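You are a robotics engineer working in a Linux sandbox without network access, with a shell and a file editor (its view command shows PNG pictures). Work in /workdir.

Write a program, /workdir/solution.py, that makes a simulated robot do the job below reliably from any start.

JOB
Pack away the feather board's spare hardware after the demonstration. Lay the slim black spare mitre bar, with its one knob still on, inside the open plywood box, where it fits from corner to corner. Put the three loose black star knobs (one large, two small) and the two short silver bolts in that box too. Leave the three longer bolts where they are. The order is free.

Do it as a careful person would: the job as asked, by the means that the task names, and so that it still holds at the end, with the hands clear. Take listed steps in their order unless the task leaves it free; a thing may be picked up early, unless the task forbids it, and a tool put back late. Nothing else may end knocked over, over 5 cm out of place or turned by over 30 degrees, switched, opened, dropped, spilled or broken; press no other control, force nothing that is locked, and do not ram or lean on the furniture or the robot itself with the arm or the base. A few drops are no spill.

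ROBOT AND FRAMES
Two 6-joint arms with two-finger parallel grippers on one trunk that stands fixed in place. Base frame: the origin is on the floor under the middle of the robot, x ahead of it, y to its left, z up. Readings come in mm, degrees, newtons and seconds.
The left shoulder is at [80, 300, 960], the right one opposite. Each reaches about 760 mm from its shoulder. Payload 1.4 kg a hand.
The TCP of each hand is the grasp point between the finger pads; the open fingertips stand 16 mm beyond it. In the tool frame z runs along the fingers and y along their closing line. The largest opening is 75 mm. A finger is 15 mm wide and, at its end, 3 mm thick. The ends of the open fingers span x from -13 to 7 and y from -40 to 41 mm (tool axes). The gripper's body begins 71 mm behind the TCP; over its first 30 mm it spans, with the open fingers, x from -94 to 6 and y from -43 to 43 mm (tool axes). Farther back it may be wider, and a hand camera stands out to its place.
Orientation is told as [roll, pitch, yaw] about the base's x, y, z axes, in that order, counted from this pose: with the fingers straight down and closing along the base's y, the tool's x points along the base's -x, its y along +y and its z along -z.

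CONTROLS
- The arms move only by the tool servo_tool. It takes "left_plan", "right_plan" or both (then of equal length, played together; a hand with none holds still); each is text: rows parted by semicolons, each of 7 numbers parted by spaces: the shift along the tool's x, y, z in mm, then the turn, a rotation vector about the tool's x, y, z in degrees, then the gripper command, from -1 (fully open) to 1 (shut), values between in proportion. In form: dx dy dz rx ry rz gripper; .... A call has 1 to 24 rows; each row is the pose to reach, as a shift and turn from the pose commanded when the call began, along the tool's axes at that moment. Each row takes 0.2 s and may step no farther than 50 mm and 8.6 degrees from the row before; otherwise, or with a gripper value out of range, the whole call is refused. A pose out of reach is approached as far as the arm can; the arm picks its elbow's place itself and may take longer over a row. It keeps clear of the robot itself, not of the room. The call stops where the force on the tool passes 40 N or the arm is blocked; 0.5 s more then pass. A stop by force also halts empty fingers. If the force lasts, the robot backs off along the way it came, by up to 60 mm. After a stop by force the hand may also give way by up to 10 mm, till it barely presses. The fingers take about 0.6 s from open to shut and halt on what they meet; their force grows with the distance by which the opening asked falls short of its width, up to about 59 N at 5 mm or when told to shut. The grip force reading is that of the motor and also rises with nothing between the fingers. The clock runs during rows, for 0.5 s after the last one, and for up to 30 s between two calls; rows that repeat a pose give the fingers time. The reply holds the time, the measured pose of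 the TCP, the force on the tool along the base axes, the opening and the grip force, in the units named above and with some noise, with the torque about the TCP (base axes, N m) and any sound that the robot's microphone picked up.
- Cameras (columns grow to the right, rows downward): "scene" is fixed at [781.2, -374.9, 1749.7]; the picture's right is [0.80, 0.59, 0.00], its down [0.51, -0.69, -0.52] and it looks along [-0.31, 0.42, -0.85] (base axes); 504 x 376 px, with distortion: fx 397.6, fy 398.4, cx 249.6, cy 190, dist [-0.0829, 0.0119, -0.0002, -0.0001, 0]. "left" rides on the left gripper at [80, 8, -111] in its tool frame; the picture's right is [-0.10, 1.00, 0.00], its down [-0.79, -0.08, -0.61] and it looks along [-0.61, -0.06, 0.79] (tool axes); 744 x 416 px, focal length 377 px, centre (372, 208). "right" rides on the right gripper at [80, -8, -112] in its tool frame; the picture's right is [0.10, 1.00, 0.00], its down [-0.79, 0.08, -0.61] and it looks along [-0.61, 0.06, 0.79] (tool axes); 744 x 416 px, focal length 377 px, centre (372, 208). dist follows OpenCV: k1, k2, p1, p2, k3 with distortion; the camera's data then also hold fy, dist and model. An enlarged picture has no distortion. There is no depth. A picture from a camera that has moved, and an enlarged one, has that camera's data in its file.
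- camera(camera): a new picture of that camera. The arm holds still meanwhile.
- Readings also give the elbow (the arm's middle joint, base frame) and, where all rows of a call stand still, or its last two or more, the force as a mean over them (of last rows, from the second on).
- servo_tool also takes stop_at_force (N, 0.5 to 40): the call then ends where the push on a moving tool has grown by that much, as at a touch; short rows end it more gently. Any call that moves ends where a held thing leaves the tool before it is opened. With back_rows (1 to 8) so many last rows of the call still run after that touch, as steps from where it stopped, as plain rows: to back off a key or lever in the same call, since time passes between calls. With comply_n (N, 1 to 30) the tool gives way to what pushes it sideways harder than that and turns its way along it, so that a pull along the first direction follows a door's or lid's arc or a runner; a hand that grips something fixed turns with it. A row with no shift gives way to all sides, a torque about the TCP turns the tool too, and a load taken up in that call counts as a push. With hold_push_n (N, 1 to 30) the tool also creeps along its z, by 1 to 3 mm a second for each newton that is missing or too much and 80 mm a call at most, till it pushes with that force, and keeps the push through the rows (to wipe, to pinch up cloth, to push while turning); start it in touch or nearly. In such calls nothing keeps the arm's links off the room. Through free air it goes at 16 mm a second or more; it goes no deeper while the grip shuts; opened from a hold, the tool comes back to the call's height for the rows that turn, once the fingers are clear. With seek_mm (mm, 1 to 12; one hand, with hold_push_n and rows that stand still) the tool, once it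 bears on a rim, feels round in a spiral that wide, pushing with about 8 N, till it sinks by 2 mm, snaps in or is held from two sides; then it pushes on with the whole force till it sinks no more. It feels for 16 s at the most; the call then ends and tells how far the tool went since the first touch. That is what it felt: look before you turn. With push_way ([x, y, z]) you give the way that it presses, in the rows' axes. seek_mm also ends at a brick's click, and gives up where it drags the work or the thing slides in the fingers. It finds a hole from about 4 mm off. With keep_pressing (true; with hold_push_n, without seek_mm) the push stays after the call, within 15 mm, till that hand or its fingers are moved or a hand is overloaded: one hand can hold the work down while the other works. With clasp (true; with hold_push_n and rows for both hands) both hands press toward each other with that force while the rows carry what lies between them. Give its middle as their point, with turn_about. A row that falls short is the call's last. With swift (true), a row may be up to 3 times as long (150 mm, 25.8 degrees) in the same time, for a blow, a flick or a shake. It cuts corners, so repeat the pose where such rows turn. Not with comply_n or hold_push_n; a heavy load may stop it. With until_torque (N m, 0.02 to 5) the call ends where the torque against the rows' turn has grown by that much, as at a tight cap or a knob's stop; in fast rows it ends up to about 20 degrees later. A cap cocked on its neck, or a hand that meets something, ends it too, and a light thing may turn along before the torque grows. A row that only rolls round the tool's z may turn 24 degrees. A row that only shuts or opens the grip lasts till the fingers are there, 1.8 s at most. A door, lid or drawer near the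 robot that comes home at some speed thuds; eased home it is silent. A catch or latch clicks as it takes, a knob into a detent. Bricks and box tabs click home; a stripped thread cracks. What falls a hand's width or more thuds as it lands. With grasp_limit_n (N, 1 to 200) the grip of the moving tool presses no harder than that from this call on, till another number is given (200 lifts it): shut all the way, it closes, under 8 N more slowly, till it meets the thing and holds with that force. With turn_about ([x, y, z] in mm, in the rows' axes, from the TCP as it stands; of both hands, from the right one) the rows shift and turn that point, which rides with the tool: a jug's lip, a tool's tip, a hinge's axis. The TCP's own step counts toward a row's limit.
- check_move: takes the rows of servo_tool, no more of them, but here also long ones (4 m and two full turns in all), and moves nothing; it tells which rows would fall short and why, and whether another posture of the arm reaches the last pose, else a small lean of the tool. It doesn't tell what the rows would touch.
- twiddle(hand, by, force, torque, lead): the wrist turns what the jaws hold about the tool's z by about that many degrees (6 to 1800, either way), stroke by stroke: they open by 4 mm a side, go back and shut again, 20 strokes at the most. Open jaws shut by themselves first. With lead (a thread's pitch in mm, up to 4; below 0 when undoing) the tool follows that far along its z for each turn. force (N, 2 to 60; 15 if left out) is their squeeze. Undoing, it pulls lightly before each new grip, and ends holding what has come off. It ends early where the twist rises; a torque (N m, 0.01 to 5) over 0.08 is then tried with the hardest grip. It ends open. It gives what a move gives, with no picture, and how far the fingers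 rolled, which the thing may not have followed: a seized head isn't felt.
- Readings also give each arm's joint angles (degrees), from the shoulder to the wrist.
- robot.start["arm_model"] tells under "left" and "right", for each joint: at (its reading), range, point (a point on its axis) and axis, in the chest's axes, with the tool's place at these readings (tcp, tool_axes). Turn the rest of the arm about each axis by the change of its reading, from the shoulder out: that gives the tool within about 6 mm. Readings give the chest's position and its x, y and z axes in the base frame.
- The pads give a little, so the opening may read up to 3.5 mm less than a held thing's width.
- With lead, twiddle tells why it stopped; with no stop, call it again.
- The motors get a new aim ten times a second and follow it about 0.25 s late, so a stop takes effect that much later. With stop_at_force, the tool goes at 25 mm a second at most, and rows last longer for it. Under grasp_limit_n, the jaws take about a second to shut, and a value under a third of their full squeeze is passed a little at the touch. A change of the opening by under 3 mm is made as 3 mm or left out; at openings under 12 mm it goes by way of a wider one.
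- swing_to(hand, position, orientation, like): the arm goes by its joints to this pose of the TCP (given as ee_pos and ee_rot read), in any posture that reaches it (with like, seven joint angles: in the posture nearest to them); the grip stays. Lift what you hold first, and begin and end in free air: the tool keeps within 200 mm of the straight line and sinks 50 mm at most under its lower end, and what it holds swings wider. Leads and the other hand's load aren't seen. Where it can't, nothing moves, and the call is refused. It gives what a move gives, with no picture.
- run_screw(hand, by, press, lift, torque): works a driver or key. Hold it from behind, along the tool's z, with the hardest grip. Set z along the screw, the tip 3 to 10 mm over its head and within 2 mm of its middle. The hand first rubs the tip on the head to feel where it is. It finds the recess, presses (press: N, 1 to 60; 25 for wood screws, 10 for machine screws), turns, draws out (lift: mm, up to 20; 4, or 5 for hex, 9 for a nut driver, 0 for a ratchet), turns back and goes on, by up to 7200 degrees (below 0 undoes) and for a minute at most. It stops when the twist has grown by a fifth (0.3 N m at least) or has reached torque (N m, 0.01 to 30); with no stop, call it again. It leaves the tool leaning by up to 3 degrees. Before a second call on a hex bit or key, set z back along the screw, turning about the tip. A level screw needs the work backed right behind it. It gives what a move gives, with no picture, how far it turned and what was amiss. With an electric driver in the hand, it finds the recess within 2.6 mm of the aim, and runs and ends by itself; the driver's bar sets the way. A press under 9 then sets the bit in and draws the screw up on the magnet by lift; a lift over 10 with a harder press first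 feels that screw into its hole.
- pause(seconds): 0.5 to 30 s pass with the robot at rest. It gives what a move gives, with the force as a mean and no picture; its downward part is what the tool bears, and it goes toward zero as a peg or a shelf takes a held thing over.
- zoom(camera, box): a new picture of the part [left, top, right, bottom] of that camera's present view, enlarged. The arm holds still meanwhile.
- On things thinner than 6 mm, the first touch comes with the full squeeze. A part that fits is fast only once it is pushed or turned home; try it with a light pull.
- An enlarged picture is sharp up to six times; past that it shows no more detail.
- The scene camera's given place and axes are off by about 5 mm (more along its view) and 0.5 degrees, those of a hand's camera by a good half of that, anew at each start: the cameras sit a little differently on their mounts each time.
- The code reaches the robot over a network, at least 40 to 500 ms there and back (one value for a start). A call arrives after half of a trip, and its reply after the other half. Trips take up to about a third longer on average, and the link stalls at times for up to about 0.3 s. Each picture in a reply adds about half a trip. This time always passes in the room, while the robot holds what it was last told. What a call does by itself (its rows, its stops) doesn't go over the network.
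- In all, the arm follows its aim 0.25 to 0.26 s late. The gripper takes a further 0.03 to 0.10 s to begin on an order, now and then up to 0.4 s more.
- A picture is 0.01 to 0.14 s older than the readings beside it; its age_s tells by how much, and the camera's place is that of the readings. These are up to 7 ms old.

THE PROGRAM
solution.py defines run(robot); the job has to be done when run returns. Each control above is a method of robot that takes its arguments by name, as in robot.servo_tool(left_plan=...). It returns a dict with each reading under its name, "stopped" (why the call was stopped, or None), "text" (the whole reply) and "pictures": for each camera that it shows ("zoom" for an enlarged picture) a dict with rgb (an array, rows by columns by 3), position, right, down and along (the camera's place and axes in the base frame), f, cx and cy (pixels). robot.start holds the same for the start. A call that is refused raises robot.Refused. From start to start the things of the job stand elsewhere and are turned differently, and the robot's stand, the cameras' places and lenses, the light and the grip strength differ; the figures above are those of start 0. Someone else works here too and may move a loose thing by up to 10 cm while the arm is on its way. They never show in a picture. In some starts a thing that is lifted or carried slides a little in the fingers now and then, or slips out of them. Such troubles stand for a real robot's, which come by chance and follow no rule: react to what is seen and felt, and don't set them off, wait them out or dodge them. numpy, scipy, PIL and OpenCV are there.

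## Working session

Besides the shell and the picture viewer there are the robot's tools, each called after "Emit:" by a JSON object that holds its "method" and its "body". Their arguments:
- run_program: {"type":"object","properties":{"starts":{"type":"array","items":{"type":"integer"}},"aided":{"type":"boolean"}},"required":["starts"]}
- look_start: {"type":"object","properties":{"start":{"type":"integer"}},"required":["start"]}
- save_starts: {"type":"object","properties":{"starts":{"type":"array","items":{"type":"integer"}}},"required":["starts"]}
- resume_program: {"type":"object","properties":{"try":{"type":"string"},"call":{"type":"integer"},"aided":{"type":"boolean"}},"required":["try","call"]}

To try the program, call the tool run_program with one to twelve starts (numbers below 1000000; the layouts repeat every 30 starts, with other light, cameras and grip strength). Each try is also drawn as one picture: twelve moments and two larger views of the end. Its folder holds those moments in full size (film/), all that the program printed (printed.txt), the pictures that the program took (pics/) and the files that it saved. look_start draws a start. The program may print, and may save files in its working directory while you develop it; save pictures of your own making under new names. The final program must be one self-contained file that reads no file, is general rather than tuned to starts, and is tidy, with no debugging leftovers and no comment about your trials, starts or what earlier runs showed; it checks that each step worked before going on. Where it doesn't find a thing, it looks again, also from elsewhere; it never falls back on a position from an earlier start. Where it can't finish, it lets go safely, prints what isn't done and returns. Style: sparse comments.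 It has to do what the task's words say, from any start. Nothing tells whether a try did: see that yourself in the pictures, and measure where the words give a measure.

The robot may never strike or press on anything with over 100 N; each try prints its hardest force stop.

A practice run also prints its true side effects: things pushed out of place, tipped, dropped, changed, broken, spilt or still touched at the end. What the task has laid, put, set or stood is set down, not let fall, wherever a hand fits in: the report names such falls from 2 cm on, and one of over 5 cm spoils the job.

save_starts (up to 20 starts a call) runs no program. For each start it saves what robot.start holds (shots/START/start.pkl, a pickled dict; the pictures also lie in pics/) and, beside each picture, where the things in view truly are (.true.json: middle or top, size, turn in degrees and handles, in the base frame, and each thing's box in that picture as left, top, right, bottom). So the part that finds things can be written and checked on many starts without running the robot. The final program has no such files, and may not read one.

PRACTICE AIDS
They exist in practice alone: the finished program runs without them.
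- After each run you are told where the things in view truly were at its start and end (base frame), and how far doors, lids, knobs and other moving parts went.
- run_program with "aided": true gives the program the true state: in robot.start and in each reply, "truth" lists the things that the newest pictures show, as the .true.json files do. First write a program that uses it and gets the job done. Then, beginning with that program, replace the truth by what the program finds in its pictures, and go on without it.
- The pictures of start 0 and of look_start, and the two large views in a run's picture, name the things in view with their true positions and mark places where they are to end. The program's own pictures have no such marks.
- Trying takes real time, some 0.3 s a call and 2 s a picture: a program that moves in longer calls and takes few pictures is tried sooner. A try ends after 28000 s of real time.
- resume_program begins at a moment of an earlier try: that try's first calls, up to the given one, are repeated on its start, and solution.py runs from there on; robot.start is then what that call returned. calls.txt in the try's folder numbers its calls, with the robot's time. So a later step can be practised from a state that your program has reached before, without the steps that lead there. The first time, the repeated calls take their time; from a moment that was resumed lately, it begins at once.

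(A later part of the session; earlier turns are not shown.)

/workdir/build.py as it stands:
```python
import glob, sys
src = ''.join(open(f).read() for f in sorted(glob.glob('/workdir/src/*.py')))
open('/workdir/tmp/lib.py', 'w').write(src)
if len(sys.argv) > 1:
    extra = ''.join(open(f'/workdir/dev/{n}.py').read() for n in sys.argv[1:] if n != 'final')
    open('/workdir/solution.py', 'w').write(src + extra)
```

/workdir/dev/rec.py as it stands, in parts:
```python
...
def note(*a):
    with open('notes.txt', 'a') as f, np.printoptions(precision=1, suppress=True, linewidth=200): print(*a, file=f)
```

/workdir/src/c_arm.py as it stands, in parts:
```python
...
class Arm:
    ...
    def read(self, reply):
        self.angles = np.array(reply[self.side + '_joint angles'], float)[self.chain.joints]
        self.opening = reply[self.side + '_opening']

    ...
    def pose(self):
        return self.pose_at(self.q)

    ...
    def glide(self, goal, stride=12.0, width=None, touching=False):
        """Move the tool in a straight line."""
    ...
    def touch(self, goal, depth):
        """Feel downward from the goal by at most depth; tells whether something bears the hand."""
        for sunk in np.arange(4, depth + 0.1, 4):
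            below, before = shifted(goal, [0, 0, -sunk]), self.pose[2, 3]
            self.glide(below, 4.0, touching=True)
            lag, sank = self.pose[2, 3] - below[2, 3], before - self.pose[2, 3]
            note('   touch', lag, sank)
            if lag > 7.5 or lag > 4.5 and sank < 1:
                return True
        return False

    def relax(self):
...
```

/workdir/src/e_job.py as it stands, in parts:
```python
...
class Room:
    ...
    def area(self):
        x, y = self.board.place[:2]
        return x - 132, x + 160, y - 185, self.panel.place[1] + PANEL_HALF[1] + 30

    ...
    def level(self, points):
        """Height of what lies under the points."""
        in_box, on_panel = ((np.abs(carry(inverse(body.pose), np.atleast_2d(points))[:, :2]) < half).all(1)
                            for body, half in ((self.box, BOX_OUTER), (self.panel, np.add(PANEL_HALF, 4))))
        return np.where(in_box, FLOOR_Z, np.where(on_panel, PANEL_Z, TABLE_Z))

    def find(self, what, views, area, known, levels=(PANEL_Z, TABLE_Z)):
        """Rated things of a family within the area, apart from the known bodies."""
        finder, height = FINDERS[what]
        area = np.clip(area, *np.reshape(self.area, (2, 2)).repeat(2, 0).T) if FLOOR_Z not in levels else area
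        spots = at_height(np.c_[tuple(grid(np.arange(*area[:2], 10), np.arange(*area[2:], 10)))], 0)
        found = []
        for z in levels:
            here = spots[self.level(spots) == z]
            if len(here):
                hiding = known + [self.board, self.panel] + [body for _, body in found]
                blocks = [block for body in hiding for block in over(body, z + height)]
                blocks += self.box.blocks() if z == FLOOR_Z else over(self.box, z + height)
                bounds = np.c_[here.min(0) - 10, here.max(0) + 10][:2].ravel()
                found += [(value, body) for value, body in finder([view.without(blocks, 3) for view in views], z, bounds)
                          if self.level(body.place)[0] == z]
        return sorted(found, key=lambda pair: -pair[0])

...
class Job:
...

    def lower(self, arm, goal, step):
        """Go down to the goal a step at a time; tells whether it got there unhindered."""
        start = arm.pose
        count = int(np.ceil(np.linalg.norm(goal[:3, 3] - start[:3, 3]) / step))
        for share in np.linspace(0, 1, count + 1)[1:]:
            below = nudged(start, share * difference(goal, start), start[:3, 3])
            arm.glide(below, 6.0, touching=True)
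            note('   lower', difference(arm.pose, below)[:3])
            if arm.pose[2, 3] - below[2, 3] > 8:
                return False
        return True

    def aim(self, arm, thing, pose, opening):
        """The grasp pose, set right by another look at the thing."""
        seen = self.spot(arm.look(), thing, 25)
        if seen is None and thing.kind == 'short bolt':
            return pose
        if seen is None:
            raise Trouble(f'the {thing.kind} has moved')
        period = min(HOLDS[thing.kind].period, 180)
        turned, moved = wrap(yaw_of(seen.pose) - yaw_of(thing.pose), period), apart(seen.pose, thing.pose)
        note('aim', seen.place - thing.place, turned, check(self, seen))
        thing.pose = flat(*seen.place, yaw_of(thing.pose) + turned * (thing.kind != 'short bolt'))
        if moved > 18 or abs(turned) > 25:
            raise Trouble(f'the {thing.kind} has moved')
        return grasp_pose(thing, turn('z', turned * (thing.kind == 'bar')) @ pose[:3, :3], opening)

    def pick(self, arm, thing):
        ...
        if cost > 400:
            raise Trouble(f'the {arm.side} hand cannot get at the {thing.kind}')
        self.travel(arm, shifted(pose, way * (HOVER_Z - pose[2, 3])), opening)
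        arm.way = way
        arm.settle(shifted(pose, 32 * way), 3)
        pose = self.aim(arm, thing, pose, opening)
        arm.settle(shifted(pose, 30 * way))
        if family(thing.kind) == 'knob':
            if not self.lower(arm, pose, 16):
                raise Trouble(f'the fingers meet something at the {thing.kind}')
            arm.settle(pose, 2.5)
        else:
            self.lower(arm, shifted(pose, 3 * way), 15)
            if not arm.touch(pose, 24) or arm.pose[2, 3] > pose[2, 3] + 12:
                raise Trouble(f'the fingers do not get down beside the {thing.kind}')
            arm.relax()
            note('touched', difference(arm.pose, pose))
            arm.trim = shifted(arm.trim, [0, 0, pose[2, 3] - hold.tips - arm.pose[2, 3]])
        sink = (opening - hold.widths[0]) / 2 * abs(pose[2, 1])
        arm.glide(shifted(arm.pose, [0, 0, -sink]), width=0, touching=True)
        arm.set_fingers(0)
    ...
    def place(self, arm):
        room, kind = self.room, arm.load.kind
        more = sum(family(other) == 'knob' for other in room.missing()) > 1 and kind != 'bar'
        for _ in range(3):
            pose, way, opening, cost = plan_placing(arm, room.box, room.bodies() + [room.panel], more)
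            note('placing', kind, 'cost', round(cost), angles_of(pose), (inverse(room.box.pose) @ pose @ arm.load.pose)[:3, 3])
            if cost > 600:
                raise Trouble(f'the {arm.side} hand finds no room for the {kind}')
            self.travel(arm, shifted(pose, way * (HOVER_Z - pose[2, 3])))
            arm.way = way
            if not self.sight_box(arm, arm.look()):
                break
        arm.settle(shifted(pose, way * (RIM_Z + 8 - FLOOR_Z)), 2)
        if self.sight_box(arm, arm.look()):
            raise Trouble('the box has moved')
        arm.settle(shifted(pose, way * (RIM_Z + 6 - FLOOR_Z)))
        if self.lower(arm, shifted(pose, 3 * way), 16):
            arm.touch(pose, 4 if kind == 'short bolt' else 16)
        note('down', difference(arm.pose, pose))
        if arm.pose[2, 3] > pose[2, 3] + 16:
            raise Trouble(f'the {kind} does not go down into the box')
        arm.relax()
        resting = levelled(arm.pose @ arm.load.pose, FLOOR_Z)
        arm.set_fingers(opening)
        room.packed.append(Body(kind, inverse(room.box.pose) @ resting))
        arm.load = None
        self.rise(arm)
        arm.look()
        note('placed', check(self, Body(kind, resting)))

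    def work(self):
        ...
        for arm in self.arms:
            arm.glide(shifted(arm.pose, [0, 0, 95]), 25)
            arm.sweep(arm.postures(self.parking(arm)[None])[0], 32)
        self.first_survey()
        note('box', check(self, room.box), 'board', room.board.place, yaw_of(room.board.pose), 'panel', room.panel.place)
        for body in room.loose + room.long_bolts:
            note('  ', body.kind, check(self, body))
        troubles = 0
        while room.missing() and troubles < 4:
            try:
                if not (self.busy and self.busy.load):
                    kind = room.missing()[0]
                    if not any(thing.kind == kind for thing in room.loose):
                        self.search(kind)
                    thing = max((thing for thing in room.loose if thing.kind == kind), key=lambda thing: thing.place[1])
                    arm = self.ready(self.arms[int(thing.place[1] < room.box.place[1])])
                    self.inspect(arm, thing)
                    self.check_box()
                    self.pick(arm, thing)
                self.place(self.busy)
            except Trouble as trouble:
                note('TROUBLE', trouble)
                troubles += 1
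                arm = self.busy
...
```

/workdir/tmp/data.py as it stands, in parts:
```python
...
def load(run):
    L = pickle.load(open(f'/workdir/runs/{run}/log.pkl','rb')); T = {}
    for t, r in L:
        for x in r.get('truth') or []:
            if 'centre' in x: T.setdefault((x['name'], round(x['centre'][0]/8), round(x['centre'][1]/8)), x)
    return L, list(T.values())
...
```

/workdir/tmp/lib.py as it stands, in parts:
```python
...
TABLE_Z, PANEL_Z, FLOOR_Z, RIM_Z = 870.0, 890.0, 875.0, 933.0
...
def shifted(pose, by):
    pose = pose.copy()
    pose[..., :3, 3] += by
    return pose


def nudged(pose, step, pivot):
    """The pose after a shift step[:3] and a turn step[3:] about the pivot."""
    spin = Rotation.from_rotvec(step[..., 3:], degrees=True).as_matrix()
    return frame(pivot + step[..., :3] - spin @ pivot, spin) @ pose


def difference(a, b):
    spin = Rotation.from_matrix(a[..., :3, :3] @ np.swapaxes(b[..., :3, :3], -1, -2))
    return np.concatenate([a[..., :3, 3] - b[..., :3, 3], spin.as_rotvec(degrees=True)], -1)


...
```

```bash
cd /workdir && cat tmp/n.sh tmp/looks.py; ls runs | tail; ls runs/015_start0; cut -c1-150 runs/015_start0/notes.txt | head -120
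```

```text
#!/bin/bash
# n.sh RUN [all]
for f in /workdir/runs/$1*/notes.txt; do echo "== $f"; if [ -n "$2" ]; then cat $f; else grep -v -E '\]    (lower|touch|bar|small|large|short|long) |\] (cal|rim|found|bar fit) ' $f; fi | tr -s ' ' | cut -c1-150; done
from data import *
from views import wire, gam
class L: pass
def looks(run):
    out={}
    for d in pickle.load(open(glob.glob(f'/workdir/runs/{run}*/looks.pkl')[0],'rb')):
        l=L(); l.__dict__.update(d); v=View.__new__(View); v.__dict__.update(d['view']); v.rgb=v.rgb.astype(np.float32); l.view=v
        un=lambda b: b and Body(*b); r=l.room=Room(); l.load=un(d['load'])
        for k in('box','board','panel'): setattr(r,k,un(d[k]))
        for k in('loose','packed','long_bolts'): setattr(r,k,[un(b) for b in d[k]])
        out[l.n]=l
    return out
def draw(l,extra=(),model=True):
    im=gam(l.view.rgb,.7).copy(); r=l.room
    if model:
        for b in [r.box]+r.loose+r.contents(): wire(im,l.view,b.blocks())
        if l.load: wire(im,l.view,Body(l.load.kind,l.pose@l.load.pose).blocks(),col=(255,0,255))
    for b in extra: wire(im,l.view,b.blocks(),col=(255,0,0))
    im=im[::-1,::-1].copy(); cv2.putText(im,f'{l.n} z{l.pose[2,3]:.0f}',(5,20),0,.7,(255,255,0),2); return im
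if __name__=='__main__':
    K=looks(sys.argv[1]); ns=[int(a) for a in sys.argv[2:] if a!='raw'] or list(K); print(list(K))
    ims=[draw(K[n],model='raw' not in sys.argv) for n in ns]; c=1 if len(ims)==1 else 2 if len(ims)<=4 else 3 if len(ims)<=15 else 4
    save(ims,c,width=min(1900,744*c))
010_start6
010_start7
010_start8
010_start9
011_start0
012_start0
013_start0
014_start0
015_start0
015_start6
calls.txt
film
film.png
log.pkl
looks.pkl
notes.txt
pics
printed.txt
solution.py
[14] box [511. -69. 933.] yaw 90 err [0.8 0.9] true yaw 90 tilt 0 z [870.0, 933.0] board [ 570. -226. 1022.] 0.0 panel [629.5 205.4 890. ]
[14]    bar [591. 125. 890.] yaw 144 err [ 2.4 -1.5] true yaw 144 tilt 0 z [890.0, 946.0]
[14]    small knob [ 458. -328.  870.] yaw 6 err [-0.4  1.8] true yaw 56 tilt 0 z [870.0, 897.0]
[14]    large knob [580. 208. 890.] yaw 38 err [ 3.  -1.8] true yaw 110 tilt 0 z [890.0, 920.0]
[14]    small knob [593. 294. 890.] yaw 24 err [ 3.8 -4.2] true yaw 71 tilt 0 z [890.0, 917.0]
[14]    short bolt [ 453. -216.  870.] yaw -99 err [1.4 1.6] true yaw -180 tilt 95 z [865.0, 884.0]
[14]    short bolt [464. 103. 890.] yaw 99 err [ 2.4 -0. ] true yaw 179 tilt 95 z [884.0, 904.0]
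[14]    long bolt [658. 227. 890.] yaw -30 err [ 0.  -2.6] true yaw -116 tilt 93 z [885.0, 904.0]
[14]    long bolt [654. 208. 890.] yaw -15 err [19.2 25.4] true yaw -94 tilt 93 z [885.0, 904.0]
[14]    long bolt [636. 178. 890.] yaw -12 err [ 1. -5.] true yaw -94 tilt 93 z [885.0, 904.0]
[17] cal left [ 358.6   56.5 1099.3] 1.0 267 [ 2.9  3.5 -4.1  3.1 -0.7 -2.6]
[20] cal left [ 370.8  -16.9 1030.7] 0.99 285 [ 2.9  0.1 -0.7  0.1  0.1 -0.1]
[23] cal left [ 424.5   91.1 1060.3] 1.0 287 [-1.1 -2.6 -0.   0.1  0.4 -0. ]
[25] bar fit 0.91 138
[26] grasp bar [589. 131. 890.] yaw 145 err [0.2 4.4] true yaw 144 tilt 0 z [890.0, 946.0] cost 11 [-35.  35.   2.] 31.75
[29] bar fit 0.77 153
[29] aim [-4.1 -0.6  0. ] -0.57 [585. 131. 890.] yaw 144 err [-3.8  3.8] true yaw 144 tilt 0 z [890.0, 946.0]
[31]    lower [-1.8  0.7 -2.2]
[32]    lower [-2.3  0.  -0.6]
[33]    touch 0.63 5.76
[34]    touch 4.82 -0.2
[35] touched [ 0.4  1.2 -3.  -0.  -0.4  0.2]
[37] gripped 17.6 [ 0.7  0.9 -0.8 -0.1 -0.5  0.1]
[40] placing bar cost 9 [-53.  35.   1.] [ -2.7  -3.9 -57.8]
[42] rim 1.0 98 [ 0.6  0.6 -0.6  0.   0.   0. ]
[46] rim 1.0 123 [-0.2 -0.4 -0.4  0.1 -0.1  0. ]
[48]    lower [-0.9  0.2 -3.1]
[49]    lower [-0.5  0.9 -4.4]
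[50]    lower [-0.3  0.1  0.1]
[51]    lower [ 0.6  0.6 -0.2]
[52]    touch 1.74 5.03
[53]    touch 4.32 1.42
[54]    touch 8.36 -0.04
[54] down [ 1.3 -0.7 -3.6 -0.4 -0.5  0.1]
[58] placed [515. -73. 875.] yaw 127 err [-3.7  3.1] true yaw 128 tilt 0 z [875.0, 931.0]
[60] found [(1.03, 'large knob', array([582., 210., 890.]))]
[61] grasp large knob [582. 210. 890.] yaw 38 err [5.2 0.4] true yaw 110 tilt 0 z [890.0, 920.0] cost 1 [-10.  35.   1.] 75.0
[66] found [(0.77, 'large knob', array([582., 210., 890.]))]
[66] aim [ 0.2 -0.6  0. ] 0.0 [582. 210. 890.] yaw 38 err [ 5.4 -0.2] true yaw 110 tilt 0 z [890.0, 920.0]
[68]    lower [-1.7  1.2 -3.2]
[69]    lower [-1.5  1.2 -3.9]
[70]    lower [-1.4  0.7 -3.1]
[73] gripped 50.8 [ 0.2 -1.1  0.2 -0.1 -0.  -0.2]
[76] placing large knob cost 16 [-13.  35.  -4.] [  6.3 -31.8 -57.3]
[78] rim 0.95 123 [ 1.4  0.4 -0.2  0.1  0.1 -0.1]
[81] rim 0.96 120 [ 1.  -0.1 -0.5 -0.2 -0.  -0.1]
[84]    lower [-0.6  1.   1.7]
[85]    lower [-0.3  0.3  0.8]
[86]    lower [1.1 0.3 0. ]
[87]    lower [-0.9  1.7  0.6]
[88]    lower [ 0.   1.8 -0.5]
[89]    touch 4.33 2.15
[90]    touch 8.29 0.05
[90] down [ 0.3 -0.1  0.3 -0.3 -0.5  0. ]
[94] placed [544. -63. 875.] yaw 35 err [ 6.8 -3.4] true yaw 108 tilt 0 z [875.0, 905.0]
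[96] found [(1.09, 'small knob', array([589., 300., 890.]))]
[97] grasp small knob [589. 300. 890.] yaw 30 err [0.4 2. ] true yaw 71 tilt 0 z [890.0, 917.0] cost 2 [28. 35.  1.] 67.06
[100] found [(0.97, 'small knob', array([584., 299., 890.]))]
[100] aim [-5.4 -0.6  0. ] -4.0 [584. 299. 890.] yaw 26 err [-5.   1.4] true yaw 71 tilt 0 z [890.0, 917.0]
[103]    lower [0.7 1.1 0.5]
[104]    lower [-0.7  1.3 -0.9]
[105]    lower [ 2.8 -0.1  2. ]
[109] gripped 35.2 [-1.3  0.3 -2.1  0.1  0.4  0.2]
[112] placing small knob cost 16 [-31.  36.  -2.] [-52.   11.2 -57.7]
[115] rim 1.0 115 [ 1.3  1.2 -0.4  0.1 -0.   0.2]
[119] rim 1.0 110 [-0.5 -1.5 -0.8  0.1 -0.  -0.1]
[121]    lower [-0.3 -1.1  8.1]
[121] down [-18.4  10.1  60.1  -0.9  -0.6  -0.2]
[121] TROUBLE the small knob does not go down into the box
[123] placing small knob cost 16 [-31.  36.  -2.] [-52.   11.2 -57.7]
[125] rim 1.0 111 [-0.2 -1.2 -2.2  0.2 -0.  -0.1]
[127] rim 1.0 111 [ 0.2 -1.6  0.3  0.1 -0.1 -0. ]
[129]    lower [-1.1 -0.3  4.4]
[130]    lower [0.1 0.4 0.4]
[131]    lower [-0.3 -0.4  3.2]
[132]    lower [ 1.3 -0.2  6.8]
[133]    lower [ 0.2 -0.4  0.9]
[134]    touch 0.71 7.2
[135]    touch 4.86 -0.16
[135] down [ 0.7 -0.7 -3.1 -0.3 -0.3 -0.1]
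[139] placed [ 500. -122.  875.] yaw -31 err [-3.6  1.7] true yaw 13 tilt 0 z [875.0, 902.0]
[144] cal right [ 339.1 -169.5 1102.2] 1.0 253 [  2.   -4.3 -14.6  -3.6   3.8   1.7]
[147] cal right [ 407.9 -199.7 1029.4] 1.0 287 [ 2.7  6.2  3.1 -0.  -0.4  0.1]
[150] cal right [ 358.6  -86.  1056. ] 1.0 275 [ 4.2 -5.3 -0.8 -0.4  0.6  0. ]
[152] found [(1.11, 'small knob', array([ 451., -333.,  870.]))]
[153] grasp small knob [ 451. -333.  870.] yaw 8 err [-6.8 -3.2] true yaw 56 tilt 0 z [870.0, 897.0] cost 1 [ 4. 24.  1.] 67.76
[156] found []
[156] TROUBLE the small knob has moved
[160] found []
[162] found [(1.07, 'small knob', array([ 532., -378.,  870.]))]
[163] grasp small knob [ 532. -378.  870.] yaw 14 err [-3.  -1.8] true yaw 58 tilt 0 z [870.0, 897.0] cost 2 [13. 21. -1.] 60.48
[166] found [(0.95, 'small knob', array([ 524., -379.,  870.]))]
[166] aim [-7.8 -1.4  0. ] 0.0 [ 524. -379.  870.] yaw 14 err [-10.8  -3.2] true yaw 58 tilt 0 z [870.0, 897.0]
[168]    lower [-1.   0.8 -1.2]
[169]    lower [-1.3  0.8 -2.1]
[172] gripped 35.0 [ 1.5 -0.3  2.6  0.1 -0.3  0.2]
[175] placing small knob cost 2 [-1. 19. -1.] [-10.4  44.8 -57.7]
[177] rim 0.98 210 [ 1.9 -0.9  1.8  0.1  0.2 -0.1]
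[180] rim 0.98 211 [ 0.6 -0.2 -1.1 -0.1  0.1 -0.1]
[182]    lower [0.4 0.9 3.1]
[183]    lower [0.6 0.  0.8]
[184]    lower [1.6 1.  2.8]
[185]    lower [0.6 1.6 1.6]
[186]    touch 8.0 0.6
[186] down [ 1.9  2.3  4.   0.5 -0.9  0.2]
[190] placed [468. -76. 875.] yaw -1 err [-5.6  0.6] true yaw 44 tilt 0 z [875.0, 902.0]
[193] found [(0.64, 'short bolt', array([460., 105., 890.]))]
[194] grasp short bolt [460. 105. 890.] yaw 102 err [-2.2  1.8] true yaw 179 tilt 95 z [884.0, 904.0] cost 3 [-73.  15.   3.] 33.85
[199] found [(0.71, 'short bolt', array([464., 101., 890.]))]
[199] aim [ 4.2 -3.4  0. ] -6.0 [464. 101. 890.] yaw 96 err [ 2.  -1.6] true yaw 179 tilt 95 z [884.0, 904.0]
[202]    lower [-0.4  1.3 -0.7]
[203]    lower [-1.2  0.4 -1.6]
[204]    touch 0.81 4.64
[205]    touch 4.81 0.0
[206] touched [-3.1  1.9 -2.6  0.4  0.7 -0.1]
[208] gripped 4.6 [-2.2  2.  -0.7  0.2  0.5 -0. ]
[211] placing short bolt cost 7 [ 1. 37.  5.] [ 57.2 -26.1 -51.2]
[213] rim 0.95 136 [ 1.5  1.2 -0.5  0.   0.1 -0. ]
[217] rim 1.0 136 [-1.  -1.7 -0.4 -0.  -0.1 -0.2]
[219]    lower [-0.1  0.4 -0.9]
```

View /workdir/start0/pics/000_scene.png

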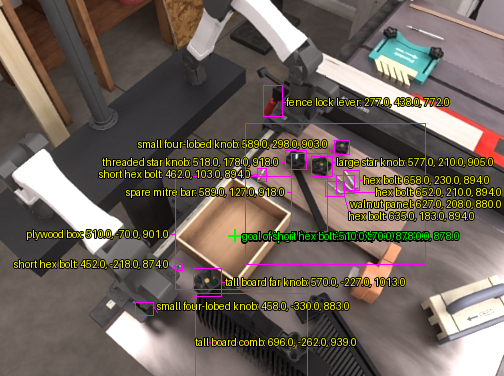

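```bash
cd /workdir && python3 - <<'E'
import re
p='src/c_arm.py'; s=open(p).read()
s=s.replace("""            if lag > 7.5 or lag > 4.5 and sank < 1:
                return True
        return False
""","""            if lag > 4.5 and sank < 1 or lag > 7.5 and sank < 2 or lag > 14:
                return True
        return False

    def lower(self, goal, step=16):
        \"\"\"Go down to the goal a step at a time; tells whether it got there unhindered.\"\"\"
        start = self.pose
        count = int(np.ceil(np.linalg.norm(goal[:3, 3] - start[:3, 3]) / step))
        for share in np.linspace(0, 1, count + 1)[1:]:
            below = nudged(start, share * difference(goal, start), start[:3, 3])
            self.glide(below, 6.0, touching=True)
            note('   lower', difference(self.pose, below)[:3])
            if self.pose[2, 3] - below[2, 3] > 6.5 and self.touch(below, 8):
                return False
        return True
""")
open(p,'w').write(s)
p='src/e_job.py'; s=open(p).read()
a=s.index("    def lower(self, arm"); b=s.index("    def aim(self")
s=s[:a]+s[b:]
s=s.replace("self.lower(arm, pose, 16)","arm.lower(pose)").replace("self.lower(arm, shifted(pose, 3 * way), 15)","arm.lower(shifted(pose, 3 * way))").replace("self.lower(arm, shifted(pose, 3 * way), 16)","arm.lower(shifted(pose, 3 * way))")
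s=s.replace("""                          if self.level(body.place)[0] == z]""","""                          if self.level(body.place)[0] == z and (z == FLOOR_Z or body.place[0] > self.area[0] + 4)]""")
s=s.replace("""key=lambda thing: thing.place[1])
""","""key=lambda thing: thing.place[1] * self.busy.shoulder[1] if self.busy else 0)
""")
s=s.replace("troubles < 4","troubles < 8")
open(p,'w').write(s)
E
python3 build.py rec main; cd tmp; cat > t20.py <<'E'
from data import *
import glob,pickle
S=pickle.load(open('scenes.pkl','rb'))
print(type(S), len(S)); k=list(S)[0] if isinstance(S,dict) else 0; print(k, type(S[k]))
E
python3 t20.py; cat data.py | head -40; ls ../shots | tr '\n' ' '
```

```text
<class 'list'> 18
0 <class 'tuple'>
import sys, pickle, json, glob; sys.path.insert(0,'/workdir/tmp')
from lib import *
from PIL import Image
np.set_printoptions(suppress=True, linewidth=200, precision=1)
def things(T, name): return [t for t in T if t['name'] == name and 'centre' in t]
def load(run):
    L = pickle.load(open(f'/workdir/runs/{run}/log.pkl','rb')); T = {}
    for t, r in L:
        for x in r.get('truth') or []:
            if 'centre' in x: T.setdefault((x['name'], round(x['centre'][0]/8), round(x['centre'][1]/8)), x)
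    return L, list(T.values())
def read_pose(r, h): return frame(r[h+'_ee_pos'], turn('xyz', *r[h+'_ee_rot']) @ FINGERS_DOWN)
def true_box(T):
    b = things(T,'plywood box')[0]; return flat(b['centre'][0], b['centre'][1], RIM_Z, b['yaw'])
def save(ims, cols, name='a', width=None):
    h = max(i.shape[0] for i in ims); w = max(i.shape[1] for i in ims)
    ims = [np.pad(np.clip(i,0,255).astype(np.uint8), ((0,h-i.shape[0]),(0,w-i.shape[1]),(0,0))) for i in ims]
    while len(ims) % cols: ims.append(ims[0]*0)
    im = np.vstack([np.hstack(ims[k:k+cols]) for k in range(0,len(ims),cols)])
    if width: im = cv2.resize(im, (width, im.shape[0]*width//im.shape[1]), interpolation=cv2.INTER_AREA)
    Image.fromarray(im).save(f'/workdir/tmp/{name}.png')
0 1 10 11 12 13 14 15 16 17 18 19 2 20 21 22 23 24 25 26 27 28 29 3 30 31 32 33 34 35 36 37 38 39 4 5 6 7 8 9 
```

Emit:
{"method": "run_program", "body": {"starts": [29,8,9,10,12,15,22,13], "aided": true}}

```text
start 29: the program ran to its end; ended at 220 s after 122 calls; force stops 0; side effects: none; picture: runs/016_start29/film.png
truly, at the start (base frame, mm): spare mitre bar middle [639.0, 227.0, 918.0], turned 144.0 degrees; plywood box top [635.0, 35.0, 875.0], turned -91.0 degrees; large star knob middle [627.0, 310.0, 905.0], turned 110.0 degrees; plywood box middle [635.0, 35.0, 901.0], turned -91.0 degrees; small four-lobed knob middle [651.0, -208.0, 883.0], turned -2.0 degrees; small four-lobed knob middle [591.0, 402.0, 903.0], turned 85.0 degrees; short hex bolt middle [512.0, 203.0, 894.0], turned 179.0 degrees; short hex bolt middle [502.0, -118.0, 874.0], turned -180.0 degrees; threaded star knob middle [568.0, 278.0, 918.0], turned 144.0 degrees; fence lock lever middle [327.0, 538.0, 772.0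], turned to -0.0 degrees (shut 0.0, open 70.0); walnut panel middle [677.0, 308.0, 880.0], turned 88.0 degrees; hex bolt middle [685.0, 283.0, 894.0], turned -94.0 degrees; tall board far knob middle [620.0, -127.0, 1013.0], turned to 0.0 degrees (shut 0.0, open 270.0); hex bolt middle [702.0, 310.0, 894.0], turned -102.0 degrees; hex bolt middle [708.0, 330.0, 894.0], turned -116.0 degrees; tall board comb middle [746.0, -162.0, 939.0], slid to 0.0 (shut 0.0, open 9.0)
truly, at the end (base frame, mm): spare mitre bar middle [640.0, 227.0, 918.0], turned 144.0 degrees; plywood box top [635.0, 35.0, 875.0], turned -91.0 degrees; large star knob middle [627.0, 310.0, 905.0], turned 110.0 degrees; plywood box middle [635.0, 35.0, 901.0], turned -91.0 degrees; small four-lobed knob middle [651.0, -208.0, 883.0], turned -2.0 degrees; small four-lobed knob middle [591.0, 402.0, 903.0], turned 85.0 degrees; short hex bolt middle [512.0, 203.0, 894.0], turned 179.0 degrees; short hex bolt middle [502.0, -118.0, 874.0], turned -180.0 degrees; fence lock lever middle [327.0, 538.0, 772.0], turned to -0.0 degrees (shut 0.0, open 70.0); threaded star knob middle [569.0, 278.0, 918.0], turned 145.0 degrees
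truly, parts that move: fence lock lever turns from 0 (shut) to 70 (open) degrees: -0 at the start, -0 to -0 on the way, -0 at the end; tall board far knob turns from 0 (shut) to 270 (open) degrees: 0 at the start, 0 to 0 on the way, 0 at the end; tall board comb slides from 0 (shut) to 9 (open) mm: 0 at the start, 0 to 0 on the way, 0 at the end; tall board side knob turns from 0 (shut) to 270 (open) degrees: 0 at the start, 0 to 0 on the way, 0 at the end; hold-down arm turns from 0 (shut) to 60 (open) degrees: -0 at the start, -0 to -0 on the way, -0 at the end; flat board far knob turns from 0 (shut) to 270 (open) degrees: 0 at the start, 0 to 0 on the way, 0 at the end; small board magnet knob turns from 0 (shut) to 180 (open) degrees: -0 at the start, -0 to -0 on the way, -0 at the end; small magnetic board comb slides from 0 (shut) to 8 (open) mm: -0 at the start, -0 to -0 on the way, -0 at the end

start 8: the program ran to its end; ended at 137 s after 92 calls; force stops 0; side effects: none; picture: runs/016_start8/film.png
truly, at the start (base frame, mm): spare mitre bar middle [639.0, 127.0, 918.0], turned 144.0 degrees; plywood box top [608.0, -63.0, 875.0], turned -88.0 degrees; large star knob middle [627.0, 210.0, 905.0], turned 110.0 degrees; plywood box middle [608.0, -63.0, 901.0], turned -88.0 degrees; small four-lobed knob middle [628.0, -335.0, 883.0], turned 156.0 degrees; small four-lobed knob middle [570.0, 309.0, 903.0], turned 30.0 degrees; short hex bolt middle [512.0, 103.0, 894.0], turned 179.0 degrees; short hex bolt middle [502.0, -218.0, 874.0], turned -180.0 degrees; threaded star knob middle [568.0, 178.0, 918.0], turned 144.0 degrees; tall board far knob middle [620.0, -227.0, 1013.0], turned to 0.0 degrees (shut 0.0, open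 270.0); walnut panel middle [677.0, 208.0, 880.0], turned 88.0 degrees; hex bolt middle [685.0, 183.0, 894.0], turned -94.0 degrees; hex bolt middle [708.0, 230.0, 894.0], turned -116.0 degrees; hex bolt middle [702.0, 210.0, 894.0], turned -102.0 degrees; plywood board middle [644.0, 553.0, 879.0], turned 90.0 degrees; tall board comb middle [746.0, -262.0, 939.0], slid to 0.0 (shut 0.0, open 9.0)
truly, at the end (base frame, mm): spare mitre bar middle [627.0, 133.0, 918.0], turned 147.0 degrees; plywood box top [608.0, -63.0, 875.0], turned -88.0 degrees; large star knob middle [627.0, 210.0, 905.0], turned 110.0 degrees; plywood box middle [608.0, -63.0, 901.0], turned -88.0 degrees; small four-lobed knob middle [628.0, -335.0, 883.0], turned 156.0 degrees; small four-lobed knob middle [570.0, 309.0, 903.0], turned 30.0 degrees; short hex bolt middle [512.0, 103.0, 894.0], turned 179.0 degrees; short hex bolt middle [502.0, -218.0, 874.0], turned -180.0 degrees; fence lock lever middle [327.0, 438.0, 772.0], turned to -0.0 degrees (shut 0.0, open 70.0); threaded star knob middle [554.0, 181.0, 918.0], turned 147.0 degrees; tall board far knob middle [620.0, -227.0, 1013.0], turned to 0.0 degrees (shut 0.0, open 270.0); teal board fifth feather middle [565.0, 683.0, 880.0], turned to 0.0 degrees (shut 0.0, open 14.0); plywood board middle [644.0, 553.0, 879.0], turned 90.0 degrees
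truly, parts that move: tall board far knob turns from 0 (shut) to 270 (open) degrees: 0 at the start, 0 to 0 on the way, 0 at the end; tall board comb slides from 0 (shut) to 9 (open) mm: 0 at the start, 0 to 0 on the way, 0 at the end; hold-down arm turns from 0 (shut) to 60 (open) degrees: -0 at the start, -0 to -0 on the way, -0 at the end; teal board fifth feather turns from 0 (shut) to 14 (open) degrees: 0 at the start, 0 to 0 on the way, 0 at the end; tall board near knob turns from 0 (shut) to 270 (open) degrees: 0 at the start, 0 to 0 on the way, 0 at the end; fence lock lever turns from 0 (shut) to 70 (open) degrees: -0 at the start, -0 to -0 on the way, -0 at the end; flat board far knob turns from 0 (shut) to 270 (open) degrees: 0 at the start, 0 to 0 on the way, 0 at the end; tall board side knob turns from 0 (shut) to 270 (open) degrees: 0 at the start, 0 to 0 on the way, 0 at the end

start 9: the program ran to its end; ended at 142 s after 87 calls; force stops 0; side effects: none; picture: runs/016_start9/film.png
truly, at the start (base frame, mm): spare mitre bar middle [639.0, 177.0, 918.0], turned 144.0 degrees; plywood box top [623.0, -21.0, 875.0], turned -176.0 degrees; large star knob middle [627.0, 260.0, 905.0], turned 110.0 degrees; plywood box middle [623.0, -21.0, 901.0], turned -176.0 degrees; small four-lobed knob middle [522.0, -299.0, 883.0], turned -46.0 degrees; small four-lobed knob middle [547.0, 320.0, 903.0], turned 152.0 degrees; short hex bolt middle [512.0, 153.0, 894.0], turned 179.0 degrees; short hex bolt middle [502.0, -168.0, 874.0], turned -180.0 degrees; threaded star knob middle [568.0, 228.0, 918.0], turned 144.0 degrees; walnut panel middle [677.0, 258.0, 880.0], turned 88.0 degrees; tall board far knob middle [620.0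, -177.0, 1013.0], turned to 0.0 degrees (shut 0.0, open 270.0); hex bolt middle [685.0, 233.0, 894.0], turned -94.0 degrees; hex bolt middle [702.0, 260.0, 894.0], turned -102.0 degrees; hex bolt middle [708.0, 280.0, 894.0], turned -116.0 degrees; tall board side knob middle [725.0, -154.0, 930.0], turned to 0.0 degrees (shut 0.0, open 270.0); tall board comb middle [746.0, -212.0, 939.0], slid to 0.0 (shut 0.0, open 9.0)
truly, at the end (base frame, mm): spare mitre bar middle [639.0, 177.0, 918.0], turned 144.0 degrees; plywood box top [623.0, -21.0, 875.0], turned -176.0 degrees; large star knob middle [627.0, 260.0, 905.0], turned 110.0 degrees; plywood box middle [623.0, -21.0, 901.0], turned -176.0 degrees; small four-lobed knob middle [522.0, -299.0, 883.0], turned -46.0 degrees; small four-lobed knob middle [547.0, 320.0, 903.0], turned 152.0 degrees; short hex bolt middle [512.0, 153.0, 894.0], turned 179.0 degrees; short hex bolt middle [502.0, -168.0, 874.0], turned -180.0 degrees; threaded star knob middle [568.0, 228.0, 918.0], turned 144.0 degrees
truly, parts that move: tall board far knob turns from 0 (shut) to 270 (open) degrees: 0 at the start, 0 to 0 on the way, 0 at the end; tall board side knob turns from 0 (shut) to 270 (open) degrees: 0 at the start, 0 to 0 on the way, 0 at the end; tall board comb slides from 0 (shut) to 9 (open) mm: 0 at the start, 0 to 0 on the way, 0 at the end; hold-down arm turns from 0 (shut) to 60 (open) degrees: -0 at the start, -0 to -0 on the way, -0 at the end; tall board near knob turns from 0 (shut) to 270 (open) degrees: 0 at the start, 0 to 0 on the way, 0 at the end; fence lock lever turns from 0 (shut) to 70 (open) degrees: -0 at the start, -0 to -0 on the way, -0 at the end; flat board far knob turns from 0 (shut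) to 270 (open) degrees: 0 at the start, 0 to 0 on the way, 0 at the end; small board magnet knob turns from 0 (shut) to 180 (open) degrees: -0 at the start, -0 to -0 on the way, -0 at the end

start 10: the program ran to its end; ended at 166 s after 88 calls; force stops 0; side effects: none; picture: runs/016_start10/film.png
truly, at the start (base frame, mm): spare mitre bar middle [639.0, 127.0, 918.0], turned 144.0 degrees; plywood box top [597.0, -60.0, 875.0], turned 172.0 degrees; large star knob middle [627.0, 210.0, 905.0], turned 110.0 degrees; plywood box middle [597.0, -60.0, 901.0], turned 172.0 degrees; small four-lobed knob middle [548.0, -375.0, 883.0], turned 152.0 degrees; small four-lobed knob middle [619.0, 304.0, 903.0], turned 53.0 degrees; short hex bolt middle [512.0, 103.0, 894.0], turned 179.0 degrees; short hex bolt middle [502.0, -218.0, 874.0], turned -180.0 degrees; fence lock lever middle [327.0, 438.0, 772.0], turned to -0.0 degrees (shut 0.0, open 70.0); threaded star knob middle [568.0, 178.0, 918.0], turned 144.0 degrees; tall board far knob middle [620.0, -227.0, 1013.0], turned to 0.0 degrees (shut 0.0, open 270.0); walnut panel middle [677.0, 208.0, 880.0], turned 88.0 degrees; hex bolt middle [685.0, 183.0, 894.0], turned -94.0 degrees; hex bolt middle [702.0, 210.0, 894.0], turned -102.0 degrees; hex bolt middle [708.0, 230.0, 894.0], turned -116.0 degrees; tall board side knob middle [725.0, -204.0, 930.0], turned to 0.0 degrees (shut 0.0, open 270.0)
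truly, at the end (base frame, mm): spare mitre bar middle [638.0, 128.0, 918.0], turned 145.0 degrees; plywood box top [597.0, -60.0, 875.0], turned 172.0 degrees; large star knob middle [627.0, 210.0, 905.0], turned 110.0 degrees; plywood box middle [597.0, -60.0, 901.0], turned 172.0 degrees; small four-lobed knob middle [548.0, -375.0, 883.0], turned 152.0 degrees; small four-lobed knob middle [619.0, 304.0, 903.0], turned 53.0 degrees; short hex bolt middle [512.0, 103.0, 894.0], turned 179.0 degrees; short hex bolt middle [502.0, -218.0, 874.0], turned -180.0 degrees; fence lock lever middle [327.0, 438.0, 772.0], turned to -0.0 degrees (shut 0.0, open 70.0); threaded star knob middle [566.0, 179.0, 918.0], turned 145.0 degrees; tall board far knob middle [620.0, -227.0, 1013.0], turned to 0.0 degrees (shut 0.0, open 270.0); plywood board middle [644.0, 553.0, 879.0], turned 90.0 degrees
truly, parts that move: fence lock lever turns from 0 (shut) to 70 (open) degrees: -0 at the start, -0 to -0 on the way, -0 at the end; tall board far knob turns from 0 (shut) to 270 (open) degrees: 0 at the start, 0 to 0 on the way, 0 at the end; tall board side knob turns from 0 (shut) to 270 (open) degrees: 0 at the start, 0 to 0 on the way, 0 at the end; tall board comb slides from 0 (shut) to 9 (open) mm: 0 at the start, 0 to 0 on the way, 0 at the end; hold-down arm turns from 0 (shut) to 60 (open) degrees: -0 at the start, -0 to -0 on the way, -0 at the end; tall board near knob turns from 0 (shut) to 270 (open) degrees: 0 at the start, 0 to 0 on the way, 0 at the end; small board magnet knob turns from 0 (shut) to 180 (open) degrees: -0 at the start, -0 to -0 on the way, -0 at the end; small magnetic board comb slides from 0 (shut) to 8 (open) mm: -0 at the start, -0 to -0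 on the way, -0 at the end

start 12: the program ran to its end; ended at 146 s after 92 calls; force stops 0; side effects: none; picture: runs/016_start12/film.png
truly, at the start (base frame, mm): spare mitre bar middle [639.0, 127.0, 918.0], turned 144.0 degrees; plywood box top [579.0, -69.0, 875.0], turned -7.0 degrees; large star knob middle [627.0, 210.0, 905.0], turned 110.0 degrees; plywood box middle [579.0, -69.0, 901.0], turned -7.0 degrees; small four-lobed knob middle [603.0, -315.0, 883.0], turned -92.0 degrees; small four-lobed knob middle [503.0, 292.0, 903.0], turned -69.0 degrees; short hex bolt middle [512.0, 103.0, 894.0], turned 179.0 degrees; short hex bolt middle [502.0, -218.0, 874.0], turned -180.0 degrees; fence lock lever middle [327.0, 438.0, 772.0], turned to -0.0 degrees (shut 0.0, open 70.0); threaded star knob middle [568.0, 178.0, 918.0], turned 144.0 degrees; tall board far knob middle [620.0, -227.0, 1013.0], turned to 0.0 degrees (shut 0.0, open 270.0); walnut panel middle [677.0, 208.0, 880.0], turned 88.0 degrees; hex bolt middle [685.0, 183.0, 894.0], turned -94.0 degrees; hex bolt middle [708.0, 230.0, 894.0], turned -116.0 degrees; hex bolt middle [702.0, 210.0, 894.0], turned -102.0 degrees; plywood board middle [644.0, 553.0, 879.0], turned 90.0 degrees
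truly, at the end (base frame, mm): spare mitre bar middle [639.0, 127.0, 918.0], turned 144.0 degrees; plywood box top [579.0, -69.0, 875.0], turned -7.0 degrees; large star knob middle [627.0, 210.0, 905.0], turned 110.0 degrees; plywood box middle [579.0, -69.0, 901.0], turned -7.0 degrees; small four-lobed knob middle [603.0, -315.0, 883.0], turned -92.0 degrees; small four-lobed knob middle [503.0, 292.0, 903.0], turned -69.0 degrees; short hex bolt middle [512.0, 103.0, 894.0], turned 179.0 degrees; short hex bolt middle [502.0, -218.0, 874.0], turned -180.0 degrees; fence lock lever middle [327.0, 438.0, 772.0], turned to -0.0 degrees (shut 0.0, open 70.0); threaded star knob middle [568.0, 178.0, 918.0], turned 144.0 degrees; tall board far knob middle [620.0, -227.0, 1013.0], turned to 0.0 degrees (shut 0.0, open 270.0); teal board fifth feather middle [565.0, 683.0, 880.0], turned to 0.0 degrees (shut 0.0, open 14.0); plywood board middle [644.0, 553.0, 879.0], turned 90.0 degrees; teal board fourth feather middle [589.0, 683.0, 880.0], turned to 0.0 degrees (shut 0.0, open 14.0)
truly, parts that move: fence lock lever turns from 0 (shut) to 70 (open) degrees: -0 at the start, -0 to -0 on the way, -0 at the end; tall board far knob turns from 0 (shut) to 270 (open) degrees: 0 at the start, 0 to 0 on the way, 0 at the end; tall board comb slides from 0 (shut) to 9 (open) mm: 0 at the start, 0 to 0 on the way, 0 at the end; hold-down arm turns from 0 (shut) to 60 (open) degrees: -0 at the start, -0 to -0 on the way, -0 at the end; teal board fifth feather turns from 0 (shut) to 14 (open) degrees: 0 at the start, 0 to 0 on the way, 0 at the end; tall board near knob turns from 0 (shut) to 270 (open) degrees: 0 at the start, 0 to 0 on the way, 0 at the end; teal board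 fourth feather turns from 0 (shut) to 14 (open) degrees: 0 at the start, 0 to 0 on the way, 0 at the end; tall board side knob turns from 0 (shut) to 270 (open) degrees: 0 at the start, 0 to 0 on the way, 0 at the end

start 15: the program ran to its end; ended at 376 s after 246 calls; force stops 0; side effects: none; picture: runs/016_start15/film.png
truly, at the start (base frame, mm): spare mitre bar middle [539.0, 227.0, 918.0], turned 144.0 degrees; plywood box top [469.0, 37.0, 875.0], turned 167.0 degrees; large star knob middle [527.0, 310.0, 905.0], turned 110.0 degrees; plywood box middle [469.0, 37.0, 901.0], turned 167.0 degrees; small four-lobed knob middle [401.0, -174.0, 883.0], turned -4.0 degrees; small four-lobed knob middle [498.0, 396.0, 903.0], turned -154.0 degrees; short hex bolt middle [412.0, 203.0, 894.0], turned 179.0 degrees; short hex bolt middle [402.0, -118.0, 874.0], turned -180.0 degrees; threaded star knob middle [468.0, 278.0, 918.0], turned 144.0 degrees; walnut panel middle [577.0, 308.0, 880.0], turned 88.0 degrees; fence lock lever middle [227.0, 538.0, 772.0], turned to -0.0 degrees (shut 0.0, open 70.0); hex bolt middle [585.0, 283.0, 894.0], turned -94.0 degrees; hex bolt middle [602.0, 310.0, 894.0], turned -102.0 degrees; tall board far knob middle [520.0, -127.0, 1013.0], turned to 0.0 degrees (shut 0.0, open 270.0); hex bolt middle [608.0, 330.0, 894.0], turned -116.0 degrees; tall board comb middle [646.0, -162.0, 939.0], slid to 0.0 (shut 0.0, open 9.0)
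truly, at the end (base frame, mm): spare mitre bar middle [476.0, 31.0, 903.0], turned 130.0 degrees; plywood box top [469.0, 37.0, 875.0], turned 168.0 degrees; large star knob middle [471.0, 3.0, 890.0], turned 27.0 degrees; plywood box middle [469.0, 37.0, 901.0], turned 168.0 degrees; small four-lobed knob middle [507.0, 69.0, 888.0], turned -4.0 degrees; small four-lobed knob middle [411.0, 22.0, 888.0], turned -150.0 degrees; short hex bolt middle [534.0, 30.0, 883.0], turned -107.0 degrees; short hex bolt middle [537.0, 14.0, 879.0], turned 167.0 degrees; fence lock lever middle [227.0, 538.0, 772.0], turned to -0.0 degrees (shut 0.0, open 70.0); walnut panel middle [577.0, 308.0, 880.0], turned 88.0 degrees; hex bolt middle [585.0, 283.0, 894.0], turned -94.0 degrees; threaded star knob middle [420.0, 98.0, 903.0], turned 130.0 degrees; hex bolt middle [608.0, 330.0, 894.0], turned -116.0 degrees; hex bolt middle [602.0, 310.0, 894.0], turned -102.0 degrees; plywood board middle [544.0, 653.0, 879.0], turned 90.0 degrees; tall board far knob middle [520.0, -127.0, 1013.0], turned to 0.0 degrees (shut 0.0, open 270.0)
truly, parts that move: fence lock lever turns from 0 (shut) to 70 (open) degrees: -0 at the start, -0 to -0 on the way, -0 at the end; tall board far knob turns from 0 (shut) to 270 (open) degrees: 0 at the start, 0 to 0 on the way, 0 at the end; tall board comb slides from 0 (shut) to 9 (open) mm: 0 at the start, 0 to 0 on the way, 0 at the end; hold-down arm turns from 0 (shut) to 60 (open) degrees: -0 at the start, -0 to -0 on the way, -0 at the end; tall board side knob turns from 0 (shut) to 270 (open) degrees: 0 at the start, 0 to 0 on the way, 0 at the end; small board magnet knob turns from 0 (shut) to 180 (open) degrees: -0 at the start, -0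 to -0 on the way, -0 at the end; small magnetic board comb slides from 0 (shut) to 8 (open) mm: -0 at the start, -0 to -0 on the way, -0 at the end; rip fence slides from -90 (shut) to 360 (open) mm: 0 at the start, 0 to 0 on the way, 0 at the end

start 22: the program ran to its end; ended at 87 s after 60 calls; force stops 0; side effects: none; picture: runs/016_start22/film.png
truly, at the start (base frame, mm): spare mitre bar middle [639.0, 177.0, 918.0], turned 144.0 degrees; large star knob middle [627.0, 260.0, 905.0], turned 110.0 degrees; plywood box middle [577.0, -31.0, 901.0], turned -11.0 degrees; small four-lobed knob middle [625.0, -275.0, 883.0], turned -57.0 degrees; small four-lobed knob middle [494.0, 261.0, 903.0], turned 80.0 degrees; short hex bolt middle [512.0, 153.0, 894.0], turned 179.0 degrees; short hex bolt middle [502.0, -168.0, 874.0], turned -180.0 degrees; threaded star knob middle [568.0, 228.0, 918.0], turned 144.0 degrees; walnut panel middle [677.0, 258.0, 880.0], turned 88.0 degrees; tall board far knob middle [620.0, -177.0, 1013.0], turned to 0.0 degrees (shut 0.0, open 270.0); hex bolt middle [685.0, 233.0, 894.0], turned -94.0 degrees; hex bolt middle [702.0, 260.0, 894.0], turned -102.0 degrees; hex bolt middle [708.0, 280.0, 894.0], turned -116.0 degrees; tall board comb middle [746.0, -212.0, 939.0], slid to 0.0 (shut 0.0, open 9.0); tall black feather board middle [747.0, -177.0, 944.0], turned -180.0 degrees; hold-down arm middle [722.0, -179.0, 1041.0], turned to -0.0 degrees (shut 0.0, open 60.0)
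truly, at the end (base frame, mm): spare mitre bar middle [581.0, -36.0, 903.0], turned 132.0 degrees; large star knob middle [627.0, 260.0, 905.0], turned 110.0 degrees; plywood box middle [577.0, -31.0, 901.0], turned -11.0 degrees; small four-lobed knob middle [625.0, -275.0, 883.0], turned -57.0 degrees; small four-lobed knob middle [494.0, 261.0, 903.0], turned 80.0 degrees; short hex bolt middle [512.0, 153.0, 894.0], turned 179.0 degrees; short hex bolt middle [502.0, -168.0, 874.0], turned -180.0 degrees; threaded star knob middle [523.0, 29.0, 903.0], turned 132.0 degrees; tall board far knob middle [620.0, -177.0, 1013.0], turned to 0.0 degrees (shut 0.0, open 270.0); flat board far knob middle [809.0, -55.0, 909.0], turned to 0.0 degrees (shut 0.0, open 270.0); tall black feather board middle [747.0, -177.0, 944.0], turned -180.0 degrees; hold-down arm middle [722.0, -179.0, 1041.0], turned to -0.0 degrees (shut 0.0, open 60.0); tall board comb middle [746.0, -212.0, 939.0], slid to 0.0 (shut 0.0, open 9.0); hex bolt middle [685.0, 233.0, 894.0], turned -94.0 degrees; small board magnet knob middle [842.0, 52.0, 915.0], turned to -0.0 degrees (shut 0.0, open 180.0); walnut panel middle [677.0, 258.0, 880.0], turned 88.0 degrees
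truly, parts that move: tall board far knob turns from 0 (shut) to 270 (open) degrees: 0 at the start, 0 to 0 on the way, 0 at the end; tall board comb slides from 0 (shut) to 9 (open) mm: 0 at the start, 0 to 0 on the way, 0 at the end; hold-down arm turns from 0 (shut) to 60 (open) degrees: -0 at the start, -0 to -0 on the way, -0 at the end; tall board near knob turns from 0 (shut) to 270 (open) degrees: 0 at the start, 0 to 0 on the way, 0 at the end; fence lock lever turns from 0 (shut) to 70 (open) degrees: -0 at the start, -0 to -0 on the way, -0 at the end; tall board side knob turns from 0 (shut) to 270 (open) degrees: 0 at the start, 0 to 0 on the way, 0 at the end; flat board far knob turns from 0 (shut) to 270 (open) degrees: 0 at the start, 0 to 0 on the way, 0 at the end; small board magnet knob turns from 0 (shut) to 180 (open) degrees: -0 at the start, -0 to -0 on the way, -0 at the end

start 13: the program ran to its end; ended at 520 s after 304 calls; force stops 0; side effects: none; picture: runs/016_start13/film.png
truly, at the start (base frame, mm): spare mitre bar middle [589.0, 227.0, 918.0], turned 144.0 degrees; plywood box top [547.0, 39.0, 875.0], turned 2.0 degrees; large star knob middle [577.0, 310.0, 905.0], turned 110.0 degrees; plywood box middle [547.0, 39.0, 901.0], turned 2.0 degrees; small four-lobed knob middle [541.0, -231.0, 883.0], turned -161.0 degrees; small four-lobed knob middle [553.0, 408.0, 903.0], turned -122.0 degrees; short hex bolt middle [462.0, 203.0, 894.0], turned 179.0 degrees; short hex bolt middle [452.0, -118.0, 874.0], turned -180.0 degrees; threaded star knob middle [518.0, 278.0, 918.0], turned 144.0 degrees; fence lock lever middle [277.0, 538.0, 772.0], turned to -0.0 degrees (shut 0.0, open 70.0);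 tall board far knob middle [570.0, -127.0, 1013.0], turned to 0.0 degrees (shut 0.0, open 270.0); walnut panel middle [627.0, 308.0, 880.0], turned 88.0 degrees; tall board comb middle [696.0, -162.0, 939.0], slid to 0.0 (shut 0.0, open 9.0); hex bolt middle [635.0, 283.0, 894.0], turned -94.0 degrees; tall board side knob middle [675.0, -104.0, 930.0], turned to 0.0 degrees (shut 0.0, open 270.0); hex bolt middle [652.0, 310.0, 894.0], turned -102.0 degrees
truly, at the end (base frame, mm): spare mitre bar middle [557.0, 29.0, 903.0], turned 145.0 degrees; plywood box top [548.0, 39.0, 875.0], turned 2.0 degrees; large star knob middle [605.0, 24.0, 890.0], turned 72.0 degrees; plywood box middle [548.0, 39.0, 901.0], turned 2.0 degrees; small four-lobed knob middle [562.0, 80.0, 888.0], turned -121.0 degrees; small four-lobed knob middle [519.0, 5.0, 888.0], turned -158.0 degrees; short hex bolt middle [617.0, 83.0, 880.0], turned 176.0 degrees; fence lock lever middle [277.0, 538.0, 772.0], turned to -0.0 degrees (shut 0.0, open 70.0); walnut panel middle [627.0, 308.0, 880.0], turned 88.0 degrees; tall board far knob middle [570.0, -127.0, 1013.0], turned to 0.0 degrees (shut 0.0, open 270.0); plywood board middle [594.0, 653.0, 879.0], turned 90.0 degrees; hex bolt middle [635.0, 282.0, 895.0], turned -87.0 degrees
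truly, parts that move: fence lock lever turns from 0 (shut) to 70 (open) degrees: -0 at the start, -0 to -0 on the way, -0 at the end; tall board far knob turns from 0 (shut) to 270 (open) degrees: 0 at the start, 0 to 0 on the way, 0 at the end; tall board comb slides from 0 (shut) to 9 (open) mm: 0 at the start, 0 to 0 on the way, 0 at the end; tall board side knob turns from 0 (shut) to 270 (open) degrees: 0 at the start, 0 to 0 on the way, 0 at the end; hold-down arm turns from 0 (shut) to 60 (open) degrees: -0 at the start, -0 to -0 on the way, -0 at the end; tall board near knob turns from 0 (shut) to 270 (open) degrees: 0 at the start, 0 to 0 on the way, 0 at the end; small board magnet knob turns from 0 (shut) to 180 (open) degrees: -0 at the start, -0 to -0 on the way, -0 at the end; small magnetic board comb slides from 0 (shut) to 8 (open) mm: -0 at the start, -0 to -0 on the way, -0 at the end
```

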